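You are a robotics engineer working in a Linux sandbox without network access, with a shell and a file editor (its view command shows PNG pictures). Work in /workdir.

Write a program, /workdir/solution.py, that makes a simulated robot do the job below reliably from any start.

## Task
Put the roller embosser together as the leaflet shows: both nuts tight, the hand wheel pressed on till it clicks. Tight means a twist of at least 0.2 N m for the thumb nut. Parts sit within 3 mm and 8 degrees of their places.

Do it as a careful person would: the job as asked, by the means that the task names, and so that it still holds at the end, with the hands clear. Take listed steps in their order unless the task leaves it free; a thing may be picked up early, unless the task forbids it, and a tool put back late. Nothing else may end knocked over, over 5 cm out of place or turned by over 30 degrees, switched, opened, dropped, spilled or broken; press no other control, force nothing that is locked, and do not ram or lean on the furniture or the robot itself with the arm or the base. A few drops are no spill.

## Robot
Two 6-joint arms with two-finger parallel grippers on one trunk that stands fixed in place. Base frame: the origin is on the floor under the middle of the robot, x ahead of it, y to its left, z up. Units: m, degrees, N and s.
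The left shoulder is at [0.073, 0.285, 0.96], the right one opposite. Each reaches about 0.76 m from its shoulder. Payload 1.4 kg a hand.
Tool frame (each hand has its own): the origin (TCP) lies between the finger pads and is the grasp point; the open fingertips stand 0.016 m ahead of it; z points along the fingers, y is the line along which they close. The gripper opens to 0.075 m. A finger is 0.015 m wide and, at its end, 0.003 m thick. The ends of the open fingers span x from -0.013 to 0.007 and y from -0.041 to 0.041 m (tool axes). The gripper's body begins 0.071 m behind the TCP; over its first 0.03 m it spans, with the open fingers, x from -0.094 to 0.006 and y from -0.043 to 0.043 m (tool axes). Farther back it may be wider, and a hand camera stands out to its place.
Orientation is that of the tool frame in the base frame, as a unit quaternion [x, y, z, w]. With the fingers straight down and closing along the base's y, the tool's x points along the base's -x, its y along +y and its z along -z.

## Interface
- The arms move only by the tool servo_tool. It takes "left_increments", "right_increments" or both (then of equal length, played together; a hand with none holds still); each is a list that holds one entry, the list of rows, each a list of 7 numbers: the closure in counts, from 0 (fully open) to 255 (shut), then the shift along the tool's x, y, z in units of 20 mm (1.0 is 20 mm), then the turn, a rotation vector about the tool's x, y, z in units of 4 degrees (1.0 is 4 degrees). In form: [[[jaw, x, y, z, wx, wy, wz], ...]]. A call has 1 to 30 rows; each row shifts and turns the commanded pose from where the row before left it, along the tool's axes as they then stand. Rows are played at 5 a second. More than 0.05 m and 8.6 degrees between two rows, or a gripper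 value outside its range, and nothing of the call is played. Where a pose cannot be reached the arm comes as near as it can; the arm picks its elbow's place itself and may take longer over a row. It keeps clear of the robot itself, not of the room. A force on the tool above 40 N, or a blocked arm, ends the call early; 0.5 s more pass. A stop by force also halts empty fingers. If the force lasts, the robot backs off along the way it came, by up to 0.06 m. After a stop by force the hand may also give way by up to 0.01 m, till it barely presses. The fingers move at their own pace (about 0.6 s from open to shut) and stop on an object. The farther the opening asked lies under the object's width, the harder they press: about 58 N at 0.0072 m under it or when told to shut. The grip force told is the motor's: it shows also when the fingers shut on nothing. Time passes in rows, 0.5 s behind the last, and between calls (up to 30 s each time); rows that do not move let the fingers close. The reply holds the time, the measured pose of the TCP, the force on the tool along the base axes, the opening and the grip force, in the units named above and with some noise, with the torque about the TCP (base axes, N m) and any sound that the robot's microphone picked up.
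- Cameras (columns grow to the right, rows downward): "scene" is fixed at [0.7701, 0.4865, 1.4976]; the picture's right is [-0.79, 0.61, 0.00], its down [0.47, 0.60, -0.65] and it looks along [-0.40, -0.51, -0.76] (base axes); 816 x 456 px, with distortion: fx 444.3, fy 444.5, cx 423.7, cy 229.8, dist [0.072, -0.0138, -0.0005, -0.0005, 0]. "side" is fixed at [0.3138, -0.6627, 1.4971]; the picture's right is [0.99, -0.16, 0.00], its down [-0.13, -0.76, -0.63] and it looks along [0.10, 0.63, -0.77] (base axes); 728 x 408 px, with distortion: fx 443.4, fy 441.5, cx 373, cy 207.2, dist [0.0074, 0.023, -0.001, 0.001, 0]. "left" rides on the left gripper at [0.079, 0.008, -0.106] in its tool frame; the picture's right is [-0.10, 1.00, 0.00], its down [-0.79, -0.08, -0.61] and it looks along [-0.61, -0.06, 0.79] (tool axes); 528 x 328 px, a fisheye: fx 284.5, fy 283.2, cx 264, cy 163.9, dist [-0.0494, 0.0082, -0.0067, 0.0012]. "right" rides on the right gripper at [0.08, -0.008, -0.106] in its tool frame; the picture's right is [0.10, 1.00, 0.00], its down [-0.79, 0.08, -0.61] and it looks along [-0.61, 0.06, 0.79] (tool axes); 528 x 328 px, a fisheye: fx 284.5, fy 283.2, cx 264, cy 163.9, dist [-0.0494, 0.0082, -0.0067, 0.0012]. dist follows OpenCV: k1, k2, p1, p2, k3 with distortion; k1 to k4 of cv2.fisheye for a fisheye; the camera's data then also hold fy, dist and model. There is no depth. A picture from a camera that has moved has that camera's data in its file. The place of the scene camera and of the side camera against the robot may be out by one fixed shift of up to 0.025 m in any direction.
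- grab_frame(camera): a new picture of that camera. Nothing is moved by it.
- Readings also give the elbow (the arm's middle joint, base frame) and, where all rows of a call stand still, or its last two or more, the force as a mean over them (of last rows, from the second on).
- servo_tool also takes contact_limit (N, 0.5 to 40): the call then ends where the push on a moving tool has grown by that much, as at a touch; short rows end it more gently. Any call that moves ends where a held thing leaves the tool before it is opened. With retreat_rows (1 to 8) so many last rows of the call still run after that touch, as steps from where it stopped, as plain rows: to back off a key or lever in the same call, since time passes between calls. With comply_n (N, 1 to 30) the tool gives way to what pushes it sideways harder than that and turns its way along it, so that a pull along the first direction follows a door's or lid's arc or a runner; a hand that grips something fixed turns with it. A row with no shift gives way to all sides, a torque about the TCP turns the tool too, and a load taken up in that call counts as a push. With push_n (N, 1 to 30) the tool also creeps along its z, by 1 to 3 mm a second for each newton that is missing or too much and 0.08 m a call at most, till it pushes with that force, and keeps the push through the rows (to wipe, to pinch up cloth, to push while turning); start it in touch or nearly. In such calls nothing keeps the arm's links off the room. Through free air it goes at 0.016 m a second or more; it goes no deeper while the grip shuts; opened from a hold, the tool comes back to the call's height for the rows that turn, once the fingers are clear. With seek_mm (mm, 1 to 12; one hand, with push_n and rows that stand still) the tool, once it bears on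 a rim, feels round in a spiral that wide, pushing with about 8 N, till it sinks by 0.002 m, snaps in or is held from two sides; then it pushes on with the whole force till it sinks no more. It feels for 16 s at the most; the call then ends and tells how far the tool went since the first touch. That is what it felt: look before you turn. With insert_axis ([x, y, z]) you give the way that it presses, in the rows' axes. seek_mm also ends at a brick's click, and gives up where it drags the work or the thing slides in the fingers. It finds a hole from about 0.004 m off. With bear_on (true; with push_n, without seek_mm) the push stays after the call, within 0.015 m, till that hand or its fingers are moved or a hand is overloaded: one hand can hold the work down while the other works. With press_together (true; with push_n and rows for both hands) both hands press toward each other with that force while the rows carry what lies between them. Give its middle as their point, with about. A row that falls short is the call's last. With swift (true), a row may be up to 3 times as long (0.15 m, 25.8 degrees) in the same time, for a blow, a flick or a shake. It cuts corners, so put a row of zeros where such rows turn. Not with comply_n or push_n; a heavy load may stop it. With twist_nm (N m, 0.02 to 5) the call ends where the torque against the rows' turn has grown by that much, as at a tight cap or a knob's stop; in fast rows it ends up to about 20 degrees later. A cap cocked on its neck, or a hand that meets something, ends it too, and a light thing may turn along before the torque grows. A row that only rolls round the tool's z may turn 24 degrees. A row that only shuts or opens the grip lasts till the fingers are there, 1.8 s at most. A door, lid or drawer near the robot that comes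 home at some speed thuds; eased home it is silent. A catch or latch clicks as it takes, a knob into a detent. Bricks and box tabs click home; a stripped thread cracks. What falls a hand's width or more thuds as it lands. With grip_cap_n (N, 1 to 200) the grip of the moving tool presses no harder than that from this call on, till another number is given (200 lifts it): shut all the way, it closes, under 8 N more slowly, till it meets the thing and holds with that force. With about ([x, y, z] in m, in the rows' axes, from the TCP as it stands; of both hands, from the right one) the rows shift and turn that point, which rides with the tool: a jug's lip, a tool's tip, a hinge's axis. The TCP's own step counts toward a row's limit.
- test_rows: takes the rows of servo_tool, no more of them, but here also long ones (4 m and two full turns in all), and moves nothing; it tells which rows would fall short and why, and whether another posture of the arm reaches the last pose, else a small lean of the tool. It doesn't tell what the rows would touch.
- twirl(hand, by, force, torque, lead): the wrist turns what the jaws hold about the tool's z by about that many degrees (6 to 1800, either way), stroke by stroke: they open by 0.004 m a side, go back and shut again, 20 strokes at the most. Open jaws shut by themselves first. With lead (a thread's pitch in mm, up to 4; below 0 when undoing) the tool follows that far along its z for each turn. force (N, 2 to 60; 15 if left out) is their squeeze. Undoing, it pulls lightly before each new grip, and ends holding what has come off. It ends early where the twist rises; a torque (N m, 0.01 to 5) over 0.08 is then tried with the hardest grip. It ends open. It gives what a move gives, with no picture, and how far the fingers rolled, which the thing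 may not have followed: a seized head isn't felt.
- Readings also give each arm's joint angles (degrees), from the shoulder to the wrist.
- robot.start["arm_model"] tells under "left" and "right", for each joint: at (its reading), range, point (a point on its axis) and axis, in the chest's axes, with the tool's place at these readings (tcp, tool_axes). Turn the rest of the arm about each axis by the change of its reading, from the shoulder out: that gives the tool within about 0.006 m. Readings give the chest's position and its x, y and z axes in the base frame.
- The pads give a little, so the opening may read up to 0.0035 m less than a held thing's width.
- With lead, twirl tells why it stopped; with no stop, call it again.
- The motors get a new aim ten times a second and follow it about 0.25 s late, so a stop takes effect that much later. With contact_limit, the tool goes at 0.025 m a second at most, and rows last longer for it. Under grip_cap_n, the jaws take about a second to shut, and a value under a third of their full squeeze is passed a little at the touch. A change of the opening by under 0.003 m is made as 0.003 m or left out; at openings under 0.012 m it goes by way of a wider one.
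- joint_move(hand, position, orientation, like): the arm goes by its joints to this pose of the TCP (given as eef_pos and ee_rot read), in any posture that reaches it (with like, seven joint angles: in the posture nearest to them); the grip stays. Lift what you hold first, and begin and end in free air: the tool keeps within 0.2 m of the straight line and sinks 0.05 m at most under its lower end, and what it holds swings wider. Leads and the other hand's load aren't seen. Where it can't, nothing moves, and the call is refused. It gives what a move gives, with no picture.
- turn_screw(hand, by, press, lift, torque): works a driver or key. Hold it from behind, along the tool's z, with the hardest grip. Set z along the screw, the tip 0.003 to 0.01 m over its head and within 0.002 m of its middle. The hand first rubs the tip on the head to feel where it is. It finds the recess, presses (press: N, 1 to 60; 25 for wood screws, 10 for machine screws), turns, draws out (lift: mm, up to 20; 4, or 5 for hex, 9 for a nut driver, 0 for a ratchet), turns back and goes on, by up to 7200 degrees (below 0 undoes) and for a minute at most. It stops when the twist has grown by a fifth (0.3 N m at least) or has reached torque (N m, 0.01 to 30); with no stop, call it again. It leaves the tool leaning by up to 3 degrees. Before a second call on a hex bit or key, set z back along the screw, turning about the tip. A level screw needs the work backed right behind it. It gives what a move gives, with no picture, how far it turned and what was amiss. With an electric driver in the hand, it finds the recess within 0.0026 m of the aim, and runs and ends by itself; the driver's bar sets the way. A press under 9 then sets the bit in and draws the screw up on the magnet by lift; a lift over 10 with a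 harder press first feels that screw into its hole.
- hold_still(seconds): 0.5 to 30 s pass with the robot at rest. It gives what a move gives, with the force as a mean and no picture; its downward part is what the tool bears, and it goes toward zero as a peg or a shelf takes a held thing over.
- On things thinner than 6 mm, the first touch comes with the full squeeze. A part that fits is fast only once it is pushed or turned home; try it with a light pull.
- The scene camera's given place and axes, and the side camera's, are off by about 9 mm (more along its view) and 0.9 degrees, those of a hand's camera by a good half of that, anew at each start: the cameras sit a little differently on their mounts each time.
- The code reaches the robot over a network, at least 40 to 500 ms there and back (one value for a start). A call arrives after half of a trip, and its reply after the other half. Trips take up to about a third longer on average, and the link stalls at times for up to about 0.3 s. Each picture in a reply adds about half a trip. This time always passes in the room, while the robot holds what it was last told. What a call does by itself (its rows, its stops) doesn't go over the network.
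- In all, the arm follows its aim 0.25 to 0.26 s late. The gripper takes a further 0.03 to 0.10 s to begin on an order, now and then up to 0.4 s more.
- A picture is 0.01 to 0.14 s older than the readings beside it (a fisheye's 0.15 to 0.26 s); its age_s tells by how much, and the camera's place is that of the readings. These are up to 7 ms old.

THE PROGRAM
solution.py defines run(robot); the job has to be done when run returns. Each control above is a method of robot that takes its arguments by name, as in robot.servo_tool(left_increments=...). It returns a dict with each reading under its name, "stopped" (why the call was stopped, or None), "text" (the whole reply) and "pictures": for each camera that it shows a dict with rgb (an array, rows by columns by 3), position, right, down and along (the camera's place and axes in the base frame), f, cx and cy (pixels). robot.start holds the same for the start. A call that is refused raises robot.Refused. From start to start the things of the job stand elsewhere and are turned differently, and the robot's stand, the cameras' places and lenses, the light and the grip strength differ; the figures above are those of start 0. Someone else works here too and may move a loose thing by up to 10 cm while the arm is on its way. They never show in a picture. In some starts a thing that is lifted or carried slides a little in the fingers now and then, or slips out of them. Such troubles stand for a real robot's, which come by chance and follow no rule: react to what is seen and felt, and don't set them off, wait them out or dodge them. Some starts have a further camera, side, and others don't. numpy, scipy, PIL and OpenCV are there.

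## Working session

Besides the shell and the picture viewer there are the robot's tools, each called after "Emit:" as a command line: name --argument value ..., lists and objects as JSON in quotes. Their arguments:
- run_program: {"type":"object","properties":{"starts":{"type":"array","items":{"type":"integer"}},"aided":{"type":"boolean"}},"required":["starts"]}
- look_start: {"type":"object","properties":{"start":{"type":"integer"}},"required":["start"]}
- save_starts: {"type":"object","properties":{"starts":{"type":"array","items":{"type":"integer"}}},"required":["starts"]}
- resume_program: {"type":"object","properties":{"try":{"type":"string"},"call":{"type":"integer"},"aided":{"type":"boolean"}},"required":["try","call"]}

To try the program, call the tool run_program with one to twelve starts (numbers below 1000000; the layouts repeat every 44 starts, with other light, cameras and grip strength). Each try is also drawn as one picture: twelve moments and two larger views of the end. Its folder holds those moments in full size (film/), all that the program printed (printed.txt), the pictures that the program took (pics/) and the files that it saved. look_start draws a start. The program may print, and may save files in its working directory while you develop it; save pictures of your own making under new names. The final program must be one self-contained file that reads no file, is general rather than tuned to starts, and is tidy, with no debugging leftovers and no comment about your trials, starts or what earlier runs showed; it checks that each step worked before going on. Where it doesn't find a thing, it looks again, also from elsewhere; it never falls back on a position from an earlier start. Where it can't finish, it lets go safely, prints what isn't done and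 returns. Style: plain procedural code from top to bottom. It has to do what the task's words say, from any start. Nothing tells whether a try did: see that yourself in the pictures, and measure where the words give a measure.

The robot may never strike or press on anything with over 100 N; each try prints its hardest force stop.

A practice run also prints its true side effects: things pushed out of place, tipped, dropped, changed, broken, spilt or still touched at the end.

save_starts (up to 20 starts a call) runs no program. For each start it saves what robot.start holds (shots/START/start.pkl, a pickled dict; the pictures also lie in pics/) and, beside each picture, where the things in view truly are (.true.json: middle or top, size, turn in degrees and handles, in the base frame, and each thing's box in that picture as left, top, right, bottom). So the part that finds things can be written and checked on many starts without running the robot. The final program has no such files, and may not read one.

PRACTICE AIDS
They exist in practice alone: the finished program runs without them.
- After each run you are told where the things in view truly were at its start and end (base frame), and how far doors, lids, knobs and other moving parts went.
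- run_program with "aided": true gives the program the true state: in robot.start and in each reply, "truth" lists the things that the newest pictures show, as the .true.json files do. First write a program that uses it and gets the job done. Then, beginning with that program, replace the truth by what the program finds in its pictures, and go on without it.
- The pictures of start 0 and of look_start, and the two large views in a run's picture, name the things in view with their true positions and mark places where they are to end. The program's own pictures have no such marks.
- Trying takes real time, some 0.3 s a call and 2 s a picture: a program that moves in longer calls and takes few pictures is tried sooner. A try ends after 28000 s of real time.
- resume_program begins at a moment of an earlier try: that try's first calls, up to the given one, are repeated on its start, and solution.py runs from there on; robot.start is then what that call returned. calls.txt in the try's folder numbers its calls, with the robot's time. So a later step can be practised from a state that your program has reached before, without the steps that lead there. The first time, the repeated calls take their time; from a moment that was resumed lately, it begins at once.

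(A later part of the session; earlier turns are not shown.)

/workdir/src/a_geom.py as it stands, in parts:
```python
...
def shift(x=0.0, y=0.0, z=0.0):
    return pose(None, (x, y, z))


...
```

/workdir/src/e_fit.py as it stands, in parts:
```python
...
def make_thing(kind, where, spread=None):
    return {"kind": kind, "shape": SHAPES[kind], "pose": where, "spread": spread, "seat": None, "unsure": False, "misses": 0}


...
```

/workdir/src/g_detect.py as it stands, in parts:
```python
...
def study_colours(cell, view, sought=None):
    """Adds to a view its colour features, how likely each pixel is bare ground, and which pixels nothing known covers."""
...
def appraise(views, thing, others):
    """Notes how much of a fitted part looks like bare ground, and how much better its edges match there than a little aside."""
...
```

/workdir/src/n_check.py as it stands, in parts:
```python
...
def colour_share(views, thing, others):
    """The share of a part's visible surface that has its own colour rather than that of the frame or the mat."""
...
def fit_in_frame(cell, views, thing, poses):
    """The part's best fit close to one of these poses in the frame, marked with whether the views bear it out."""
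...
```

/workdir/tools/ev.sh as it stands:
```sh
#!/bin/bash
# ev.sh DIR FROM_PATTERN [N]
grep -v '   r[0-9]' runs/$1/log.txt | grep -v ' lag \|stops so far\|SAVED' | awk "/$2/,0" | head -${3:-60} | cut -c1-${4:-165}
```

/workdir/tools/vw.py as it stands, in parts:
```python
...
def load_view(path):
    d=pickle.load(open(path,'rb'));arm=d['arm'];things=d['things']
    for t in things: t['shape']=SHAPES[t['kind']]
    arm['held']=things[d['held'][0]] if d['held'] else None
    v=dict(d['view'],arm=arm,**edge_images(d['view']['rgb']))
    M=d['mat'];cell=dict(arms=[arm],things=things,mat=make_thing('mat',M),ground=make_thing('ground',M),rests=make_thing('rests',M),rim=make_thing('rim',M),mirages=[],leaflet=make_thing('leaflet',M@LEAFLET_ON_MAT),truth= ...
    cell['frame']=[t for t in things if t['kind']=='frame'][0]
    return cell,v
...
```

```bash
cd /workdir; cat scratch/d2.py; cat tools/vw.py; ls runs/040_start623/*check_wheel* ; ls runs/0{34,35,36,39,40}_start*/*check_*.view | wc -l; tools/ev.sh 040_start623 'SEAT 14' 45 150
```

```text
import glob,re,sys,numpy as np
rows=[]
for f in sorted(glob.glob('runs/03[4-9]_*/log.txt')+glob.glob('runs/04*/log.txt')):
    L=[l for l in open(f).read().split('\n') if 'stops so' not in l];seat=None
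    for i,l in enumerate(L):
        m=re.search(r'==== SEAT (\d+)',l)
        if m: seat=int(m[1])
        if 'CHECK' in l:
            t=[(np.array([float(x) for x in a.split(',')]),int(b)) for a,b in re.findall(r'array\(\[([^\]]*)\]\), (\d+)',l)]
            t=min(t,key=lambda x:abs(x[0][2]-1)) if t else None
            fits=[re.search(r'fit (\w+) ([\d.]+) c([\d.]+) \[([^\]]*)\]',x) for x in L[i+1:i+3]]
            s,k=[(m[1]=='True',float(m[2]),float(m[3]),[float(x) for x in m[4].split()]) for m in fits]
            ok=s[0] and s[1]>k[1]-.02
            rows.append((f[5:17],l.split()[0],seat,t,s,k,ok))
for r in rows:
    f,c,seat,t,s,k,ok=r
    z=t[0][2] if t else None
    good=t is not None and (abs(z)<2.5 or seat in(11,12) and z<8)
    if good and (s[1]<k[1]+.06 or not s[0]) or not good and (t is not None or s[0] or k[0]):
        print(f,c,seat,'GOOD' if good else 'BAD ',t and (t[0].tolist(),t[1]),'seated',s[:3],s[3][2],'stuck',k[:3],k[3][2],'ok' if ok else '')
print(len(rows))
from off import *
def load_view(path):
    d=pickle.load(open(path,'rb'));arm=d['arm'];things=d['things']
    for t in things: t['shape']=SHAPES[t['kind']]
    arm['held']=things[d['held'][0]] if d['held'] else None
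    v=dict(d['view'],arm=arm,**edge_images(d['view']['rgb']))
    M=d['mat'];cell=dict(arms=[arm],things=things,mat=make_thing('mat',M),ground=make_thing('ground',M),rests=make_thing('rests',M),rim=make_thing('rim',M),mirages=[],leaflet=make_thing('leaflet',M@LEAFLET_ON_MAT),truth=d['truth'])
    cell['frame']=[t for t in things if t['kind']=='frame'][0]
    return cell,v
def nearest(cell,v,kind):
    tool=v['camera']@inverse(v['arm']['mount']);p=apply(tool,(0,0,.05))
    return min((t for t in cell['things'] if t['kind']==kind and not t['seat']),key=lambda t:np.linalg.norm(t['pose'][:3,3]-p))
def true_of(cell,t):
    return min((u for u in cell['truth'] if NAME.get(u['name'])==t['kind']),key=lambda u:np.linalg.norm(t['pose'][:3,3]-u['centre']))
def cut(view,t,things=(),others=None,r=36,s=4):
    u=project(view['lens'],apply(inverse(view['camera']),t['pose'][:3,3][None]))[0]
    return cv2.getRectSubPix(drawn(view,things,others,s),(2*r*s,2*r*s),(float(u[0]*s),float(u[1]*s)))
def label(im,text):
    im=im.copy();cv2.putText(im,text,(2,12),0,.42,(255,255,0),1,cv2.LINE_AA);return im
def grid(ims,cols,name):
    ims=list(ims);ims+= [0*ims[0]]*(-len(ims)%cols)
    cv2.imwrite(name,np.vstack([np.hstack(ims[i:i+cols]) for i in range(0,len(ims),cols)])[:,:,::-1])
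runs/040_start623/532_check_wheel.jpg
runs/040_start623/532_check_wheel.view
runs/040_start623/534_check_wheel.jpg
runs/040_start623/534_check_wheel.view
runs/040_start623/536_check_wheel.jpg
runs/040_start623/536_check_wheel.view
699
[504] ==== SEAT 14 hand wheel t=760
[504] PLAN wheel t=760 cpu 0.1 right cost 19 moves 1 rise 0.0 open 62 w 48 skew 0
[506] hover True 0.52 [ 0.26  1.32 -0.13 -0.    0.   -0.03] match 0.81 beyond [-0.75  0.32 -0.41  0.01  0.14  0.06]
[513] take True w 46.2 [ 0.7   0.   -1.37  0.    0.08  0.  ]
[516] look F0.70 [-0.06 -0.54 -0.08] P0.43/360 slip [ 2.33 -0.05  0.79 -0.07 -0.42  0.39] at [49.56 -1.27 -3.17 -1.61 -1.81 -0.02] true []
[519] look F0.58 [1.77 0.65 0.32] P0.49/233 slip [ 0.92  0.03  1.42  0.03 -2.47 -0.13] at [23.53  1.87 -2.56 -0.22 -1.87  1.08] true []
[526]   enter 14.0 -> 9.1
[527]   slide_down 2.0 -> 0.4
[528] look F0.59 [-0.36 -0.88 -0.19] P0.00/0 slip [ 0.92  0.03  1.42  0.03 -2.47 -0.13] at [ 1.52  0.08  0.46  0.79 -0.48  0.05] true [(array([0.6, 0.
[528]   home True [0.08 0.46 1.52]
[530] put_in True
[532] look F0.51 [ 0.71 -1.47 -0.16]
[532] CHECK true [(array([ 0.1, -0.9, -1. ]), 90)]
[532]   fit False 0.25 c0.06 [ 0.3   0.34 -0.08  0.    0.12  0.06]
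[532]   fit False 0.09 c0.11 [ 8.15  0.24 -0.12 -0.   -0.01  0.08]
[534] look F0.47 [-0.51  0.29 -0.07]
[534] CHECK true [(array([ 0.1, -0.9, -1. ]), 90)]
[534]   fit False 0.26 c0.09 [ 0.1   0.33  0.07  0.   -0.02 -0.01]
[534]   fit False 0.08 c0.06 [13.57  0.18 -0.04 -0.    0.13 -0.08]
[536] look F0.50 [-1.08  0.39 -0.01]
[536] CHECK true [(array([ 0.1, -0.9, -1. ]), 90)]
[536]   fit False 0.21 c0.25 [-0.13  0.11  0.41 -0.   -0.22  0.09]
[536]   fit False 0.10 c0.13 [13.28  0.24  0.25  0.   -0.2   0.15]
[536] FORGET wheel [355.76 117.17 784.98]
[536] SEARCH wheel [0.36 0.12 0.75] t=804
[569] SEARCHED wheel 0 t=850 [(array([375., 127., 772.]), 25)] true [(array([355., 121., 786.]), 90)]
[569] DOES NOT SIT
[569] PLAN wheel t=850 cpu 2.8 right cost 80 moves 2 rise 0.0 open 57 w 48 skew 0
[572] hover True 0.43 [ 4.3   0.52 -0.46  4.35  2.07 -0.23] match 0.60 beyond [ 0.58  0.53 -0.41  0.29  0.15 -0.08]
[575] TRAVEL FAILED right [ -6.13  -7.08 -17.67  -2.76   1.81   0.47]
[578] STOPPED servo_tool stopped in row 2 (right hand): the arm was blocked (hand on something outside); the commanded pose is now the measured one
[581] STOPPED servo_tool stopped in row 3 (right hand): the arm was blocked (hand on something outside); the commanded pose is now the measured one
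[584] take False w 57.0 False
[584] PLAN wheel t=880 cpu 4.5 right cost 103 moves 2 rise 0.0 open 57 w 48 skew 0
[586] hover False 0.22 [-13.56  -9.99  -0.21  -0.63   4.29   3.72] match 0.54 beyond [-0.91  1.79 -1.07  0.29  0.22  0.08]
[586] FORGET wheel [365.7  117.69 771.11]
[586] SEARCH wheel [0.37 0.12 0.75] t=889
[623] SEARCHED wheel 0 t=939 [(array([356., 118., 771.]), 0)] true [(array([353., 122., 786.]), 90)]
[623] PLAN wheel t=939 cpu 5.5 right cost 105 moves 2 rise 0.0 open 57 w 48 skew 0
[626] hover False 0.23 [ 3.54 -9.17 -0.4  -0.   -0.    1.05] match 0.57 beyond [-0.79 -0.26 -2.43  0.13  0.41 -0.06]
[626] FORGET wheel [359.44 108.61 771.03]
[626] SEARCH wheel [0.36 0.11 0.75] t=953
[663] SEARCHED wheel 0 t=1003 [(array([356., 118., 771.]), 0)] true [(array([353., 122., 786.]), 90)]
[663] PLAN wheel t=1003 cpu 5.4 right cost 105 moves 2 rise 0.0 open 57 w 48 skew 0
[666] hover True 0.27 [ 8.96 -6.78 -0.28 -0.   -0.   -1.45] match 0.57 beyond [-0.63  0.03 -1.35  0.25  0.35  0.01]
```

```bash
cd /workdir; cat scratch/mont.py; python scratch/mont.py 3 runs/040_start623/53[246]_check_wheel.jpg
```

```text
import sys,cv2,numpy as np
fs=sys.argv[2:];c=int(sys.argv[1])
ims=[cv2.imread(f) for f in fs];h,w=ims[0].shape[:2];s=1600/c/w
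ims=[cv2.resize(i,(int(w*s),int(h*s)),interpolation=cv2.INTER_AREA) for i in ims]
while len(ims)%c: ims.append(ims[0]*0)
cv2.imwrite('/workdir/scratch/v.png',np.vstack([np.hstack(ims[k:k+c]) for k in range(0,len(ims),c)]))
```

View /workdir/scratch/v.png

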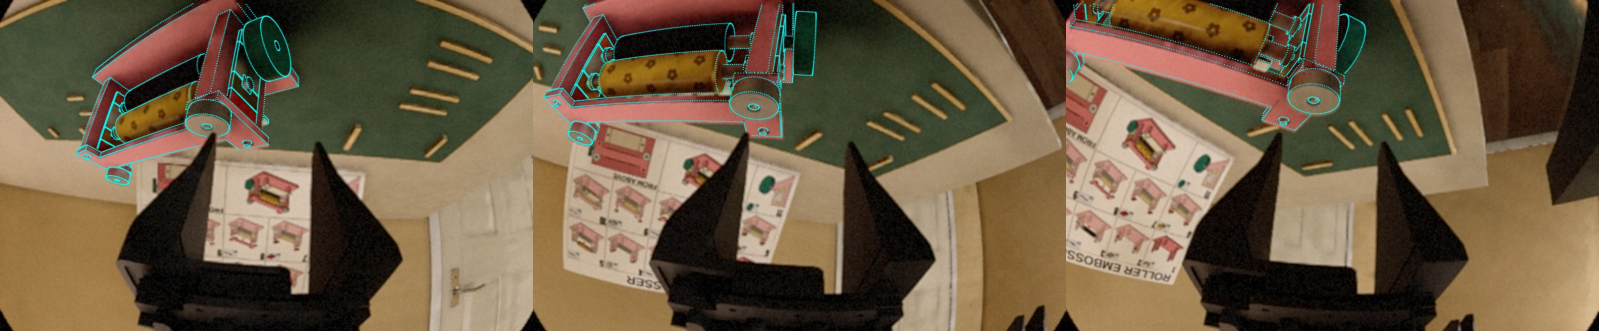

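```bash
cd /workdir; export OMP_NUM_THREADS=1 OPENBLAS_NUM_THREADS=1; cat > scratch/d4.py <<'EOF'
import sys,glob; sys.path[:0]=['/workdir/tools']
from vw import *
S=SEATS[14]
def one(f,neg):
    cell,v=load_view(f);P=cell['frame']['pose']@S['pose']
    cell['things']=[t for t in cell['things'] if t['kind']!='wheel' or neg]
    th=make_thing('wheel',P);cell['things'].append(th)
    g=fit_in_frame(cell,[v],th,[shift(r*MM)@S['pose'] for r in STARTED_RISES['wheel']])
    if g['seen']<80: return
    others=cell['things'][:-1]
    study_colours(cell,v,th);appraise([v],g,others)
    return g['support'],g['distinct'],colour_share([v],g,others),g['seen'],g['bare']
fs=sorted(glob.glob('runs/0[34][0-9]_start*/*check_wheel.view'))
print('POS');r=[(one(f,0),f[5:25]) for f in fs];r=[x for x in r if x[0]]
for x in sorted(r)[:14]: print(np.array(x[0]),x[1])
print(len(r))
fs=sorted(glob.glob('runs/0[34][0-9]_start*/*check_feed.view')+glob.glob('runs/0[34][0-9]_start*/*check_nut.view')[::2])
print('NEG');r=[(one(f,1),f[5:25]) for f in fs];r=[x for x in r if x[0]]
for x in sorted(r)[-14:]: print(np.array(x[0]),x[1])
print(len(r),np.percentile([x[0] for x in r],[50,90,100],axis=0))
EOF
python scratch/d4.py
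```

```text
POS
[  0.14   0.07   0.34 273.88   0.01] 039_start583/695_che
[  0.2    0.14   0.59 271.86   0.01] 036_start569/525_che
[  0.25   0.02   0.66 240.91   0.01] 039_start583/691_che
[  0.25   0.16   0.06 272.08   0.01] 040_start623/532_che
[  0.27   0.19   0.64 275.31   0.01] 040_start621/555_che
[  0.28   0.01   0.12 163.4    0.01] 040_start623/534_che
[  0.29   0.2    0.63 273.5    0.01] 039_start583/693_che
[  0.33   0.18   0.78 125.93   0.01] 040_start623/536_che
[  0.33   0.22   0.49 267.81   0.01] 034_start23/504_chec
[  0.35   0.07   0.88 238.77   0.01] 034_start43/468_chec
[  0.36   0.11   0.87 244.99   0.01] 040_start624/514_che
[  0.37   0.17   0.91 257.3    0.01] 040_start648/567_che
[  0.37   0.05   0.47 243.41   0.05] 040_start647/626_che
[  0.38   0.09   0.55 241.12   0.  ] 035_start13/472_chec
36
NEG
[  0.06  -0.05   0.   236.28   0.41] 036_start322/565_che
[  0.06  -0.02   0.   203.44   0.3 ] 039_start583/481_che
[  0.08  -0.07   0.   251.3    0.07] 039_start582/645_che
[  0.09  -0.01   0.   240.02   0.46] 040_start652/519_che
[  0.09  -0.01   0.   205.97   0.57] 036_start374/528_che
[  0.1   -0.03   0.   219.9    0.5 ] 040_start648/541_che
[  0.11  -0.08   0.   243.31   0.1 ] 035_start39/616_chec
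[  0.13  -0.1    0.   203.94   0.31] 040_start653/424_che
[  0.13  -0.02   0.   254.27   0.13] 039_start584/594_che
[  0.14   0.03   0.   204.24   0.46] 034_start43/407_chec
[  0.19  -0.05   0.   132.49   0.28] 039_start581/491_che
[  0.21   0.06   0.   176.25   0.38] 036_start86/495_chec
[  0.21   0.06   0.   195.22   0.36] 036_start517/464_che
[  0.26   0.05   0.   136.03   0.38] 040_start652/478_che
29 [[  0.05  -0.03   0.   197.47   0.44]
 [  0.19   0.03   0.   240.68   0.69]
 [  0.26   0.06   0.   254.27   0.86]]
```

```bash
cd /workdir; python scratch/d2.py | cut -c1-200 | tail -70
```

```text
034_start13/ [266] 8 GOOD ([-0.1, -0.4, 0.0], 0) seated (True, 0.3, 0.86) 1.34 stuck (False, 0.25, 0.31) 14.4 ok
034_start13/ [604] 12 GOOD ([-0.7, 1.6, 0.0], 0) seated (False, 0.08, 0.15) -0.1 stuck (False, 0.1, 0.1) 11.97 
034_start13/ [608] 12 GOOD ([-0.7, 1.6, 0.0], 0) seated (False, 0.08, 0.12) -0.1 stuck (False, 0.08, 0.1) 11.95 
034_start13/ [612] 12 GOOD ([-0.7, 1.6, 0.0], 0) seated (False, 0.09, 0.1) -0.11 stuck (False, 0.08, 0.08) 11.97 
034_start17/ [455] 13 GOOD ([-0.5, -1.3, -0.5], 0) seated (True, 0.55, 0.92) 1.37 stuck (True, 0.5, 0.81) 4.6 ok
036_start104 [534] 13 GOOD ([-0.2, -0.4, -0.5], 0) seated (True, 0.59, 0.83) 0.28 stuck (True, 0.53, 0.78) 3.42 ok
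036_start152 [284] 7 BAD  ([-0.7, -1.0, 4.0], 175) seated (True, 0.26, 0.8) 0.03 stuck (True, 0.29, 0.86) 4.52 
036_start152 [286] 7 BAD  ([-0.7, -1.0, 4.0], 175) seated (True, 0.22, 0.82) 1.1 stuck (True, 0.31, 0.93) 4.59 
036_start152 [288] 7 BAD  ([-0.7, -1.0, 4.0], 175) seated (True, 0.24, 0.82) 0.07 stuck (True, 0.33, 0.94) 4.37 
036_start248 [217] 4 BAD  ([-2.6, 0.2, 49.0], 47) seated (False, 0.07, 0.1) 1.34 stuck (False, 0.12, 0.11) 14.46 
036_start248 [219] 4 BAD  ([-2.6, 0.2, 49.0], 47) seated (False, 0.09, 0.17) -0.17 stuck (False, 0.09, 0.82) 47.32 
036_start248 [221] 4 BAD  ([-2.6, 0.2, 49.0], 47) seated (False, 0.06, 0.18) -0.09 stuck (False, 0.09, 0.19) 3.88 
036_start322 [175] 4 BAD  ([0.2, -0.4, 4.0], 178) seated (True, 0.24, 0.96) 1.34 stuck (True, 0.51, 1.0) 4.57 
036_start322 [177] 4 BAD  ([0.2, -0.4, 4.0], 178) seated (True, 0.22, 0.96) 1.46 stuck (True, 0.52, 0.99) 4.95 
036_start322 [179] 4 BAD  ([0.2, -0.4, 4.0], 178) seated (True, 0.22, 0.96) 1.28 stuck (True, 0.41, 0.98) 4.46 
036_start420 [92] 0 GOOD ([-0.3, -0.7, 0.0], 0) seated (True, 0.19, 0.91) -0.16 stuck (True, 0.19, 0.89) 4.19 ok
036_start420 [298] 8 GOOD ([-0.3, -0.7, 0.0], 0) seated (True, 0.27, 0.84) 0.04 stuck (False, 0.24, 0.28) 16.92 ok
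036_start469 [219] 4 BAD  ([1.6, -0.1, 49.0], 44) seated (False, 0.06, 0.36) -0.12 stuck (False, 0.05, 0.8) 41.92 
036_start469 [221] 4 BAD  ([1.6, -0.1, 49.0], 44) seated (False, 0.1, 0.49) 1.66 stuck (False, 0.1, 0.61) 17.2 
036_start469 [223] 4 BAD  ([1.6, -0.1, 49.0], 44) seated (False, 0.1, 0.37) 1.73 stuck (False, 0.1, 0.49) 17.25 
036_start569 [525] 14 GOOD ([1.5, -0.6, -1.0], 90) seated (False, 0.2, 0.59) -0.09 stuck (False, 0.08, 0.63) -0.05 
039_start576 [211] 4 BAD  ([0.2, -0.5, 4.0], 2) seated (True, 0.2, 0.93) -0.13 stuck (True, 0.53, 0.99) 4.57 
039_start576 [213] 4 BAD  ([0.2, -0.5, 4.0], 2) seated (True, 0.22, 0.92) -0.2 stuck (True, 0.54, 0.99) 4.75 
039_start576 [215] 4 BAD  ([0.2, -0.5, 4.0], 2) seated (True, 0.24, 0.95) 1.19 stuck (True, 0.48, 0.99) 4.71 
039_start576 [363] 7 BAD  ([0.2, -0.5, 4.0], 175) seated (True, 0.22, 0.93) 1.62 stuck (True, 0.45, 0.95) 4.6 
039_start576 [365] 7 BAD  ([0.2, -0.5, 4.0], 175) seated (False, 0.15, 0.92) 1.35 stuck (True, 0.31, 0.96) 4.38 
039_start576 [367] 7 BAD  ([0.2, -0.5, 4.0], 175) seated (False, 0.18, 0.84) 1.65 stuck (True, 0.29, 0.94) 4.56 
039_start583 [277] 7 BAD  ([-0.1, 1.0, 4.0], 175) seated (False, 0.1, 0.91) 1.63 stuck (True, 0.3, 0.95) 4.58 
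039_start583 [279] 7 BAD  ([-0.1, 1.0, 4.0], 175) seated (False, 0.09, 0.89) 1.38 stuck (True, 0.21, 0.92) 4.31 
039_start583 [281] 7 BAD  ([-0.1, 1.0, 4.0], 175) seated (False, 0.09, 0.84) 1.64 stuck (True, 0.23, 0.9) 4.51 
039_start583 [436] 11 GOOD ([-0.3, -0.5, 0.0], 0) seated (False, 0.24, 0.74) 1.13 stuck (False, 0.04, 0.69) 4.56 
039_start583 [438] 11 GOOD ([-0.3, -0.5, 0.0], 0) seated (False, 0.18, 0.69) 0.03 stuck (False, 0.04, 0.63) 9.59 
039_start583 [691] 14 GOOD ([1.5, 0.3, -1.0], 90) seated (False, 0.24, 0.67) 0.03 stuck (False, 0.11, 0.01) 0.0 
039_start583 [693] 14 GOOD ([1.5, 0.3, -1.0], 90) seated (False, 0.24, 0.63) -0.34 stuck (False, 0.09, 0.2) -0.2 
039_start583 [695] 14 GOOD ([1.5, 0.3, -1.0], 90) seated (False, 0.2, 0.52) -0.4 stuck (False, 0.07, 0.15) -0.23 
039_start587 [192] 2 GOOD ([7.6, -0.9, 2.0], 92) seated (True, 0.38, 0.74) 1.76 stuck (True, 0.52, 0.75) 3.32 
039_start587 [194] 2 GOOD ([7.6, -0.9, 2.0], 92) seated (True, 0.38, 0.74) 1.9 stuck (True, 0.45, 0.72) 3.48 
039_start587 [196] 2 GOOD ([7.6, -0.9, 2.0], 92) seated (True, 0.33, 0.73) 2.47 stuck (True, 0.42, 0.73) 3.07 
039_start590 [361] 6 BAD  ([-0.4, 0.1, 5.0], 0) seated (True, 0.22, 0.85) 1.32 stuck (True, 0.23, 0.93) 6.68 ok
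039_start597 [243] 4 BAD  ([0.7, 0.6, 4.0], 2) seated (True, 0.32, 0.98) 1.64 stuck (True, 0.49, 0.97) 4.48 
039_start597 [245] 4 BAD  ([0.7, 0.6, 4.0], 2) seated (True, 0.27, 0.96) 1.93 stuck (True, 0.47, 0.98) 4.62 
039_start597 [247] 4 BAD  ([0.7, 0.6, 4.0], 2) seated (True, 0.2, 0.93) -0.34 stuck (True, 0.46, 0.98) 4.89 
039_start597 [626] 14 GOOD ([3.6, 0.5, -1.0], 90) seated (False, 0.14, 0.8) -0.18 stuck (True, 0.53, 0.93) 0.06 
039_start597 [628] 14 GOOD ([3.6, 0.5, -1.0], 90) seated (True, 0.28, 0.91) -0.06 stuck (True, 0.58, 0.94) 0.44 
039_start599 [304] 5 BAD  ([-1.2, -0.5, 3.0], 92) seated (True, 0.39, 0.82) 1.59 stuck (True, 0.53, 0.83) 3.53 
039_start599 [306] 5 BAD  ([-1.2, -0.5, 3.0], 92) seated (True, 0.35, 0.81) 1.6 stuck (True, 0.41, 0.81) 3.33 
039_start599 [308] 5 BAD  ([-1.2, -0.5, 3.0], 92) seated (True, 0.28, 0.76) 1.92 stuck (True, 0.45, 0.8) 3.54 
040_start623 [532] 14 GOOD ([0.1, -0.9, -1.0], 90) seated (False, 0.25, 0.06) -0.08 stuck (False, 0.09, 0.11) -0.12 
040_start623 [534] 14 GOOD ([0.1, -0.9, -1.0], 90) seated (False, 0.26, 0.09) 0.07 stuck (False, 0.08, 0.06) -0.04 
040_start623 [536] 14 GOOD ([0.1, -0.9, -1.0], 90) seated (False, 0.21, 0.25) 0.41 stuck (False, 0.1, 0.13) 0.25 
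040_start646 [174] 4 BAD  ([0.2, -0.4, 4.0], 1) seated (True, 0.2, 0.9) 1.4 stuck (True, 0.41, 0.96) 4.7 
040_start646 [176] 4 BAD  ([0.2, -0.4, 4.0], 1) seated (True, 0.29, 0.93) 1.51 stuck (True, 0.48, 0.98) 4.73 
040_start646 [178] 4 BAD  ([0.2, -0.4, 4.0], 1) seated (True, 0.25, 0.94) 1.52 stuck (True, 0.5, 0.98) 4.61 
040_start648 [286] 7 BAD  ([0.2, -0.5, 4.0], 175) seated (True, 0.23, 0.76) 0.15 stuck (True, 0.29, 0.88) 4.57 
040_start648 [288] 7 BAD  ([0.2, -0.5, 4.0], 175) seated (True, 0.23, 0.77) 0.16 stuck (True, 0.26, 0.91) 4.55 
040_start648 [290] 7 BAD  ([0.2, -0.5, 4.0], 175) seated (True, 0.22, 0.78) 1.19 stuck (True, 0.29, 0.9) 4.43 
040_start656 [270] 7 GOOD ([0.8, -0.2, 0.0], 180) seated (False, 0.52, 0.49) 0.15 stuck (False, 0.33, 0.47) 14.48 
699
```

```bash
cd /workdir; for r in 034 035 036 040; do for d in runs/${r}_start*; do echo "$d $(grep -c 'SLIP' $d/log.txt) slips; hoverFalse $(grep -c 'hover False' $d/log.txt); $(grep -B40 'SLIP' $d/log.txt | grep -o 'PLAN [a-z]*' | tail -3 | tr '\n' ' ') $(grep END $d/log.txt)"; done; done; cat runs/040_start650/printed.txt | head -30
```

```text
runs/034_start13 0 slips; hoverFalse 0;  [648] END t=-1 cpu 43
runs/034_start17 0 slips; hoverFalse 0;  [491] END t=824 cpu 36
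runs/034_start23 0 slips; hoverFalse 1;  [516] END t=860 cpu 39
runs/034_start43 0 slips; hoverFalse 0;  [480] END t=729 cpu 36
runs/035_start1 0 slips; hoverFalse 0;  [669] END t=1113 cpu 44
runs/035_start13 0 slips; hoverFalse 0;  [484] END t=935 cpu 34
runs/035_start3 0 slips; hoverFalse 0;  [537] END t=825 cpu 37
runs/035_start39 0 slips; hoverFalse 0;  [654] END t=1115 cpu 47
runs/036_start104 0 slips; hoverFalse 0;  [572] END t=939 cpu 61
runs/036_start152 3 slips; hoverFalse 0; PLAN bridge PLAN nut PLAN nut  [684] END t=1070 cpu 96
runs/036_start176 0 slips; hoverFalse 0;  [161] END t=242 cpu 41
runs/036_start248 0 slips; hoverFalse 1;  [572] END t=841 cpu 107
runs/036_start270 0 slips; hoverFalse 0;  [133] END t=242 cpu 32
runs/036_start322 0 slips; hoverFalse 0;  [619] END t=914 cpu 51
runs/036_start374 1 slips; hoverFalse 1; PLAN feed  [566] END t=1055 cpu 65
runs/036_start420 1 slips; hoverFalse 1; PLAN half  [559] END t=863 cpu 58
runs/036_start469 0 slips; hoverFalse 12;  [427] END t=702 cpu 133
runs/036_start517 1 slips; hoverFalse 1; PLAN nut  [570] END t=858 cpu 54
runs/036_start569 1 slips; hoverFalse 0; PLAN half PLAN half PLAN half  [539] END t=855 cpu 58
runs/036_start86 0 slips; hoverFalse 2;  [559] END t=937 cpu 55
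runs/040_start621 0 slips; hoverFalse 0;  [567] END t=941 cpu 55
runs/040_start623 1 slips; hoverFalse 13; PLAN bridge PLAN nut  [1178] END t=1835 cpu 285
runs/040_start624 0 slips; hoverFalse 0;  [526] END t=888 cpu 59
runs/040_start646 0 slips; hoverFalse 1;  [512] END t=910 cpu 49
runs/040_start647 0 slips; hoverFalse 1;  [639] END t=1032 cpu 51
runs/040_start648 0 slips; hoverFalse 0;  [577] END t=918 cpu 59
runs/040_start650 0 slips; hoverFalse 4;  [411] END t=656 cpu 118
runs/040_start651 0 slips; hoverFalse 0;  [577] END t=927 cpu 46
runs/040_start652 1 slips; hoverFalse 0;  [533] END t=868 cpu 101
runs/040_start653 0 slips; hoverFalse 0;  [551] END t=910 cpu 53
runs/040_start654 0 slips; hoverFalse 0;  [503] END t=812 cpu 46
runs/040_start656 0 slips; hoverFalse 1;  [551] END t=1038 cpu 48
Stopped: no double bearing was found
Not done: double bearing, flower roller, upper half bearing, upper half bearing, spring pad, spring pad, top bridge, thumb nut, thumb nut, feed plate, hand wheel
```

```bash
cd /workdir; tools/ev.sh 040_start650 'SURVEY' 70 170
```

```text
[24] SURVEY t=27 fra58 bri64 rub41 flo45 fee63 whe64 pad52 pad49 hal49 hal51 hal44 hal52 dou54 dou54 nut80 nut65 missing []
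[24] ASIDE double
[27] hover False 0.07 [-15.7  -12.92  -1.19   0.    -0.    88.72] match 0.74 beyond [-0.16  0.39  0.08  0.06  0.02 -0.  ]
[27] FORGET double [364.35 -15.83 761.94]
[27] SEARCH double [ 0.36 -0.02  0.75] t=55
[32] SEARCHED double 0 t=64 [(array([383.,  72., 762.]), 0)] true [(array([383.,  74., 764.]), 0)]
[34] look F0.56 [ 0.72 -0.24 -0.1 ]
[34] DRAG right 38 0.06 [-120.67   31.66    0.     -0.     -0.    102.78]
[40] NOTE heard: thud
[44] dragged, short by [ 3.59 -0.19  0.    0.09 -0.07 -0.25]
[47] fit_frame True [ 1.3  -1.24  0.   -0.    0.   -0.82]
[47] FRAME AT [406.81  -0.28 746.89] 121.42461468599832 t=95
[47] ==== SEAT 0 lower half bearing t=95
[47] PLAN half t=95 cpu 0.3 right cost 19 moves 1 rise 10.2 open 33 w 19 skew 0
[50] hover True 0.54 [ 0.12  0.18 -0.06 -0.    0.   -0.04] match 0.69 beyond [-1.06 -0.26 -0.41  0.    0.18 -0.13]
[57] take True w 18.2 [ 0.07  0.    0.48  0.   -0.11  0.  ]
[59] look F0.57 [-0.05  0.62  0.18] P0.43/402 slip [-1.29  0.1   1.04  0.03 -0.35 -0.12] at [-1.62 -0.89 88.11 -0.37  0.64 -0.32] true []
[63]   enter 71.0 -> 68.7
[67]   slide_down 10.2 -> 5.1
[67]   home True [-0.03 -1.21  5.09]
[69] put_in True
[71] look F0.52 [-0.05  0.06 -0.15]
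[71] CHECK true [(array([0.9, 1.3, 0. ]), 0)]
[71]   fit True 0.43 c0.92 [ 0.35  0.4   0.05 -0.04 -0.11  0.03]
[71]   fit True 0.19 c0.92 [-0.25  0.11  4.33 -0.09 -0.13  0.1 ]
[71] ==== SEAT 1 lower half bearing t=126
[71] PLAN half t=126 cpu 9.9 right cost 239 moves 3 rise 3.7 open 46 w 32 skew 0
[73] hover True 0.68 [ 0.59  1.16  1.81  9.23  0.74 -0.07] match 0.71 beyond [-1.32  1.2   0.27  0.3   0.27  0.08]
[78] take True w 31.0 [ 0.43  0.   -1.43  0.    0.24  0.  ]
[78] SET DOWN
[85] PLAN half t=153 cpu 9.8 right cost 135 moves 2 rise 6.4 open 46 w 32 skew 0
[87] hover True 0.74 [-2.6  -3.21  0.02  0.   -0.   -1.26] match 0.73 beyond [-0.87 -0.69 -0.03  0.14  0.26 -0.23]
[92] take True w 31.0 [-0.27  0.   -1.69  0.   -0.01  0.  ]
[92] SET DOWN
[100] PLAN half t=182 cpu 0.2 right cost 15 moves 1 rise 7.0 open 33 w 19 skew 0
[102] hover True 0.61 [-1.66 -1.76 -0.13  0.   -0.    0.15] match 0.70 beyond [-1.2   0.84 -0.4   0.07  0.26  0.14]
[108] take True w 18.2 [ 1.08  0.   -0.5   0.    0.22  0.  ]
[110] look F0.57 [-0.23 -0.04  0.09] P0.46/416 slip [-0.6   0.02  1.13  0.19  0.37 -0.12] at [-1.2  -1.39 86.49 -1.24 -0.17 -0.2 ] true []
[114]   enter 71.0 -> 65.1
[118]   slide_down 7.0 -> 8.0
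[118]   home True [ 0.07 -0.9   7.98]
[120] put_in True
[122] look F0.63 [ 0.16 -0.33 -0.02]
[122] CHECK true [(array([-0.6,  0.1,  0. ]), 0)]
[122]   fit True 0.42 c0.95 [-0.11 -0.04  1.27 -0.    0.19  0.03]
[122]   fit True 0.22 c0.88 [-0.39  0.17  4.25 -0.06 -0.08  0.13]
[122] ==== SEAT 2 rubber roller t=210
[122] PLAN rubber t=210 cpu 0.3 left cost 15 moves 1 rise 0.0 open 44 w 30 skew 0
[125] hover True 0.45 [ 0.14 -0.01 -0.44 -0.02 -0.    0.51] match 0.76 beyond [-0.01  0.93 -0.23  0.11 -0.13  0.17]
[130] take True w 29.0 [-0.62  0.   -0.49  0.   -0.1   0.  ]
[132] look F0.59 [-0.28 -0.64 -0.14] P0.52/684 slip [-1.49  0.07  0.52  0.01  0.41 -0.17] at [ 0.99 -1.97 74.17  0.38 -1.16  0.5 ] true [(array([11.4, -1.1, 75. ]), 90)]
[136] look F0.61 [ 0.25 -0.12 -0.03] P0.47/679 slip [-1.73  0.12  0.18 -0.    0.2  -0.18] at [-0.82  0.03 27.29 -0.35  1.04 -0.13] true [(array([ 9.8,  0. , 27. ]), 91)]
[142]   enter 5.0 -> 1.1
[142]   slide_down 0.0 -> 1.1
[142]   home True [0.11 0.36 1.07]
[144] put_in True
[146] look F0.54 [ 0.09 -0.07  0.04]
[146] CHECK true [(array([10.3,  0.8,  0. ]), 90)]
[146]   fit True 0.46 c0.71 [ 0.83  0.02  0.12 -0.    0.09  0.01]
[146]   fit False 0.23 c0.46 [ 0.31  0.46 11.53 -0.    0.11  0.04]
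[146] ==== SEAT 3 double bearing t=242
[146] PLAN double t=242 cpu 0.1 right cost 6 moves 1 rise 0.5 open 33 w 19 skew 0
[149] hover True 0.68 [ 0.1   0.21 -0.6  -0.01  0.01 -0.31] match 0.70 beyond [-0.81 -1.51 -0.01  0.22  0.13 -0.13]
[154] take True w 18.5 [-0.1   0.   -0.38  0.   -0.16  0.  ]
[156] look F0.60 [0.31 0.21 0.01] P0.56/536 slip [ 0.34  0.2  -0.15 -0.37  0.01 -0.05] at [ 1.19  0.58 69.81  0.2  -0.31  0.41] true [(array([ 1.5,  2.1, 70. ]), 0)]
[162]   enter 57.0 -> 53.1
[165]   slide_down 0.5 -> 0.6
[165]   slip_past_collar 0.5 -> 0.6
[165]   home True [-1.12 -1.56  0.58]
[167] put_in True
```

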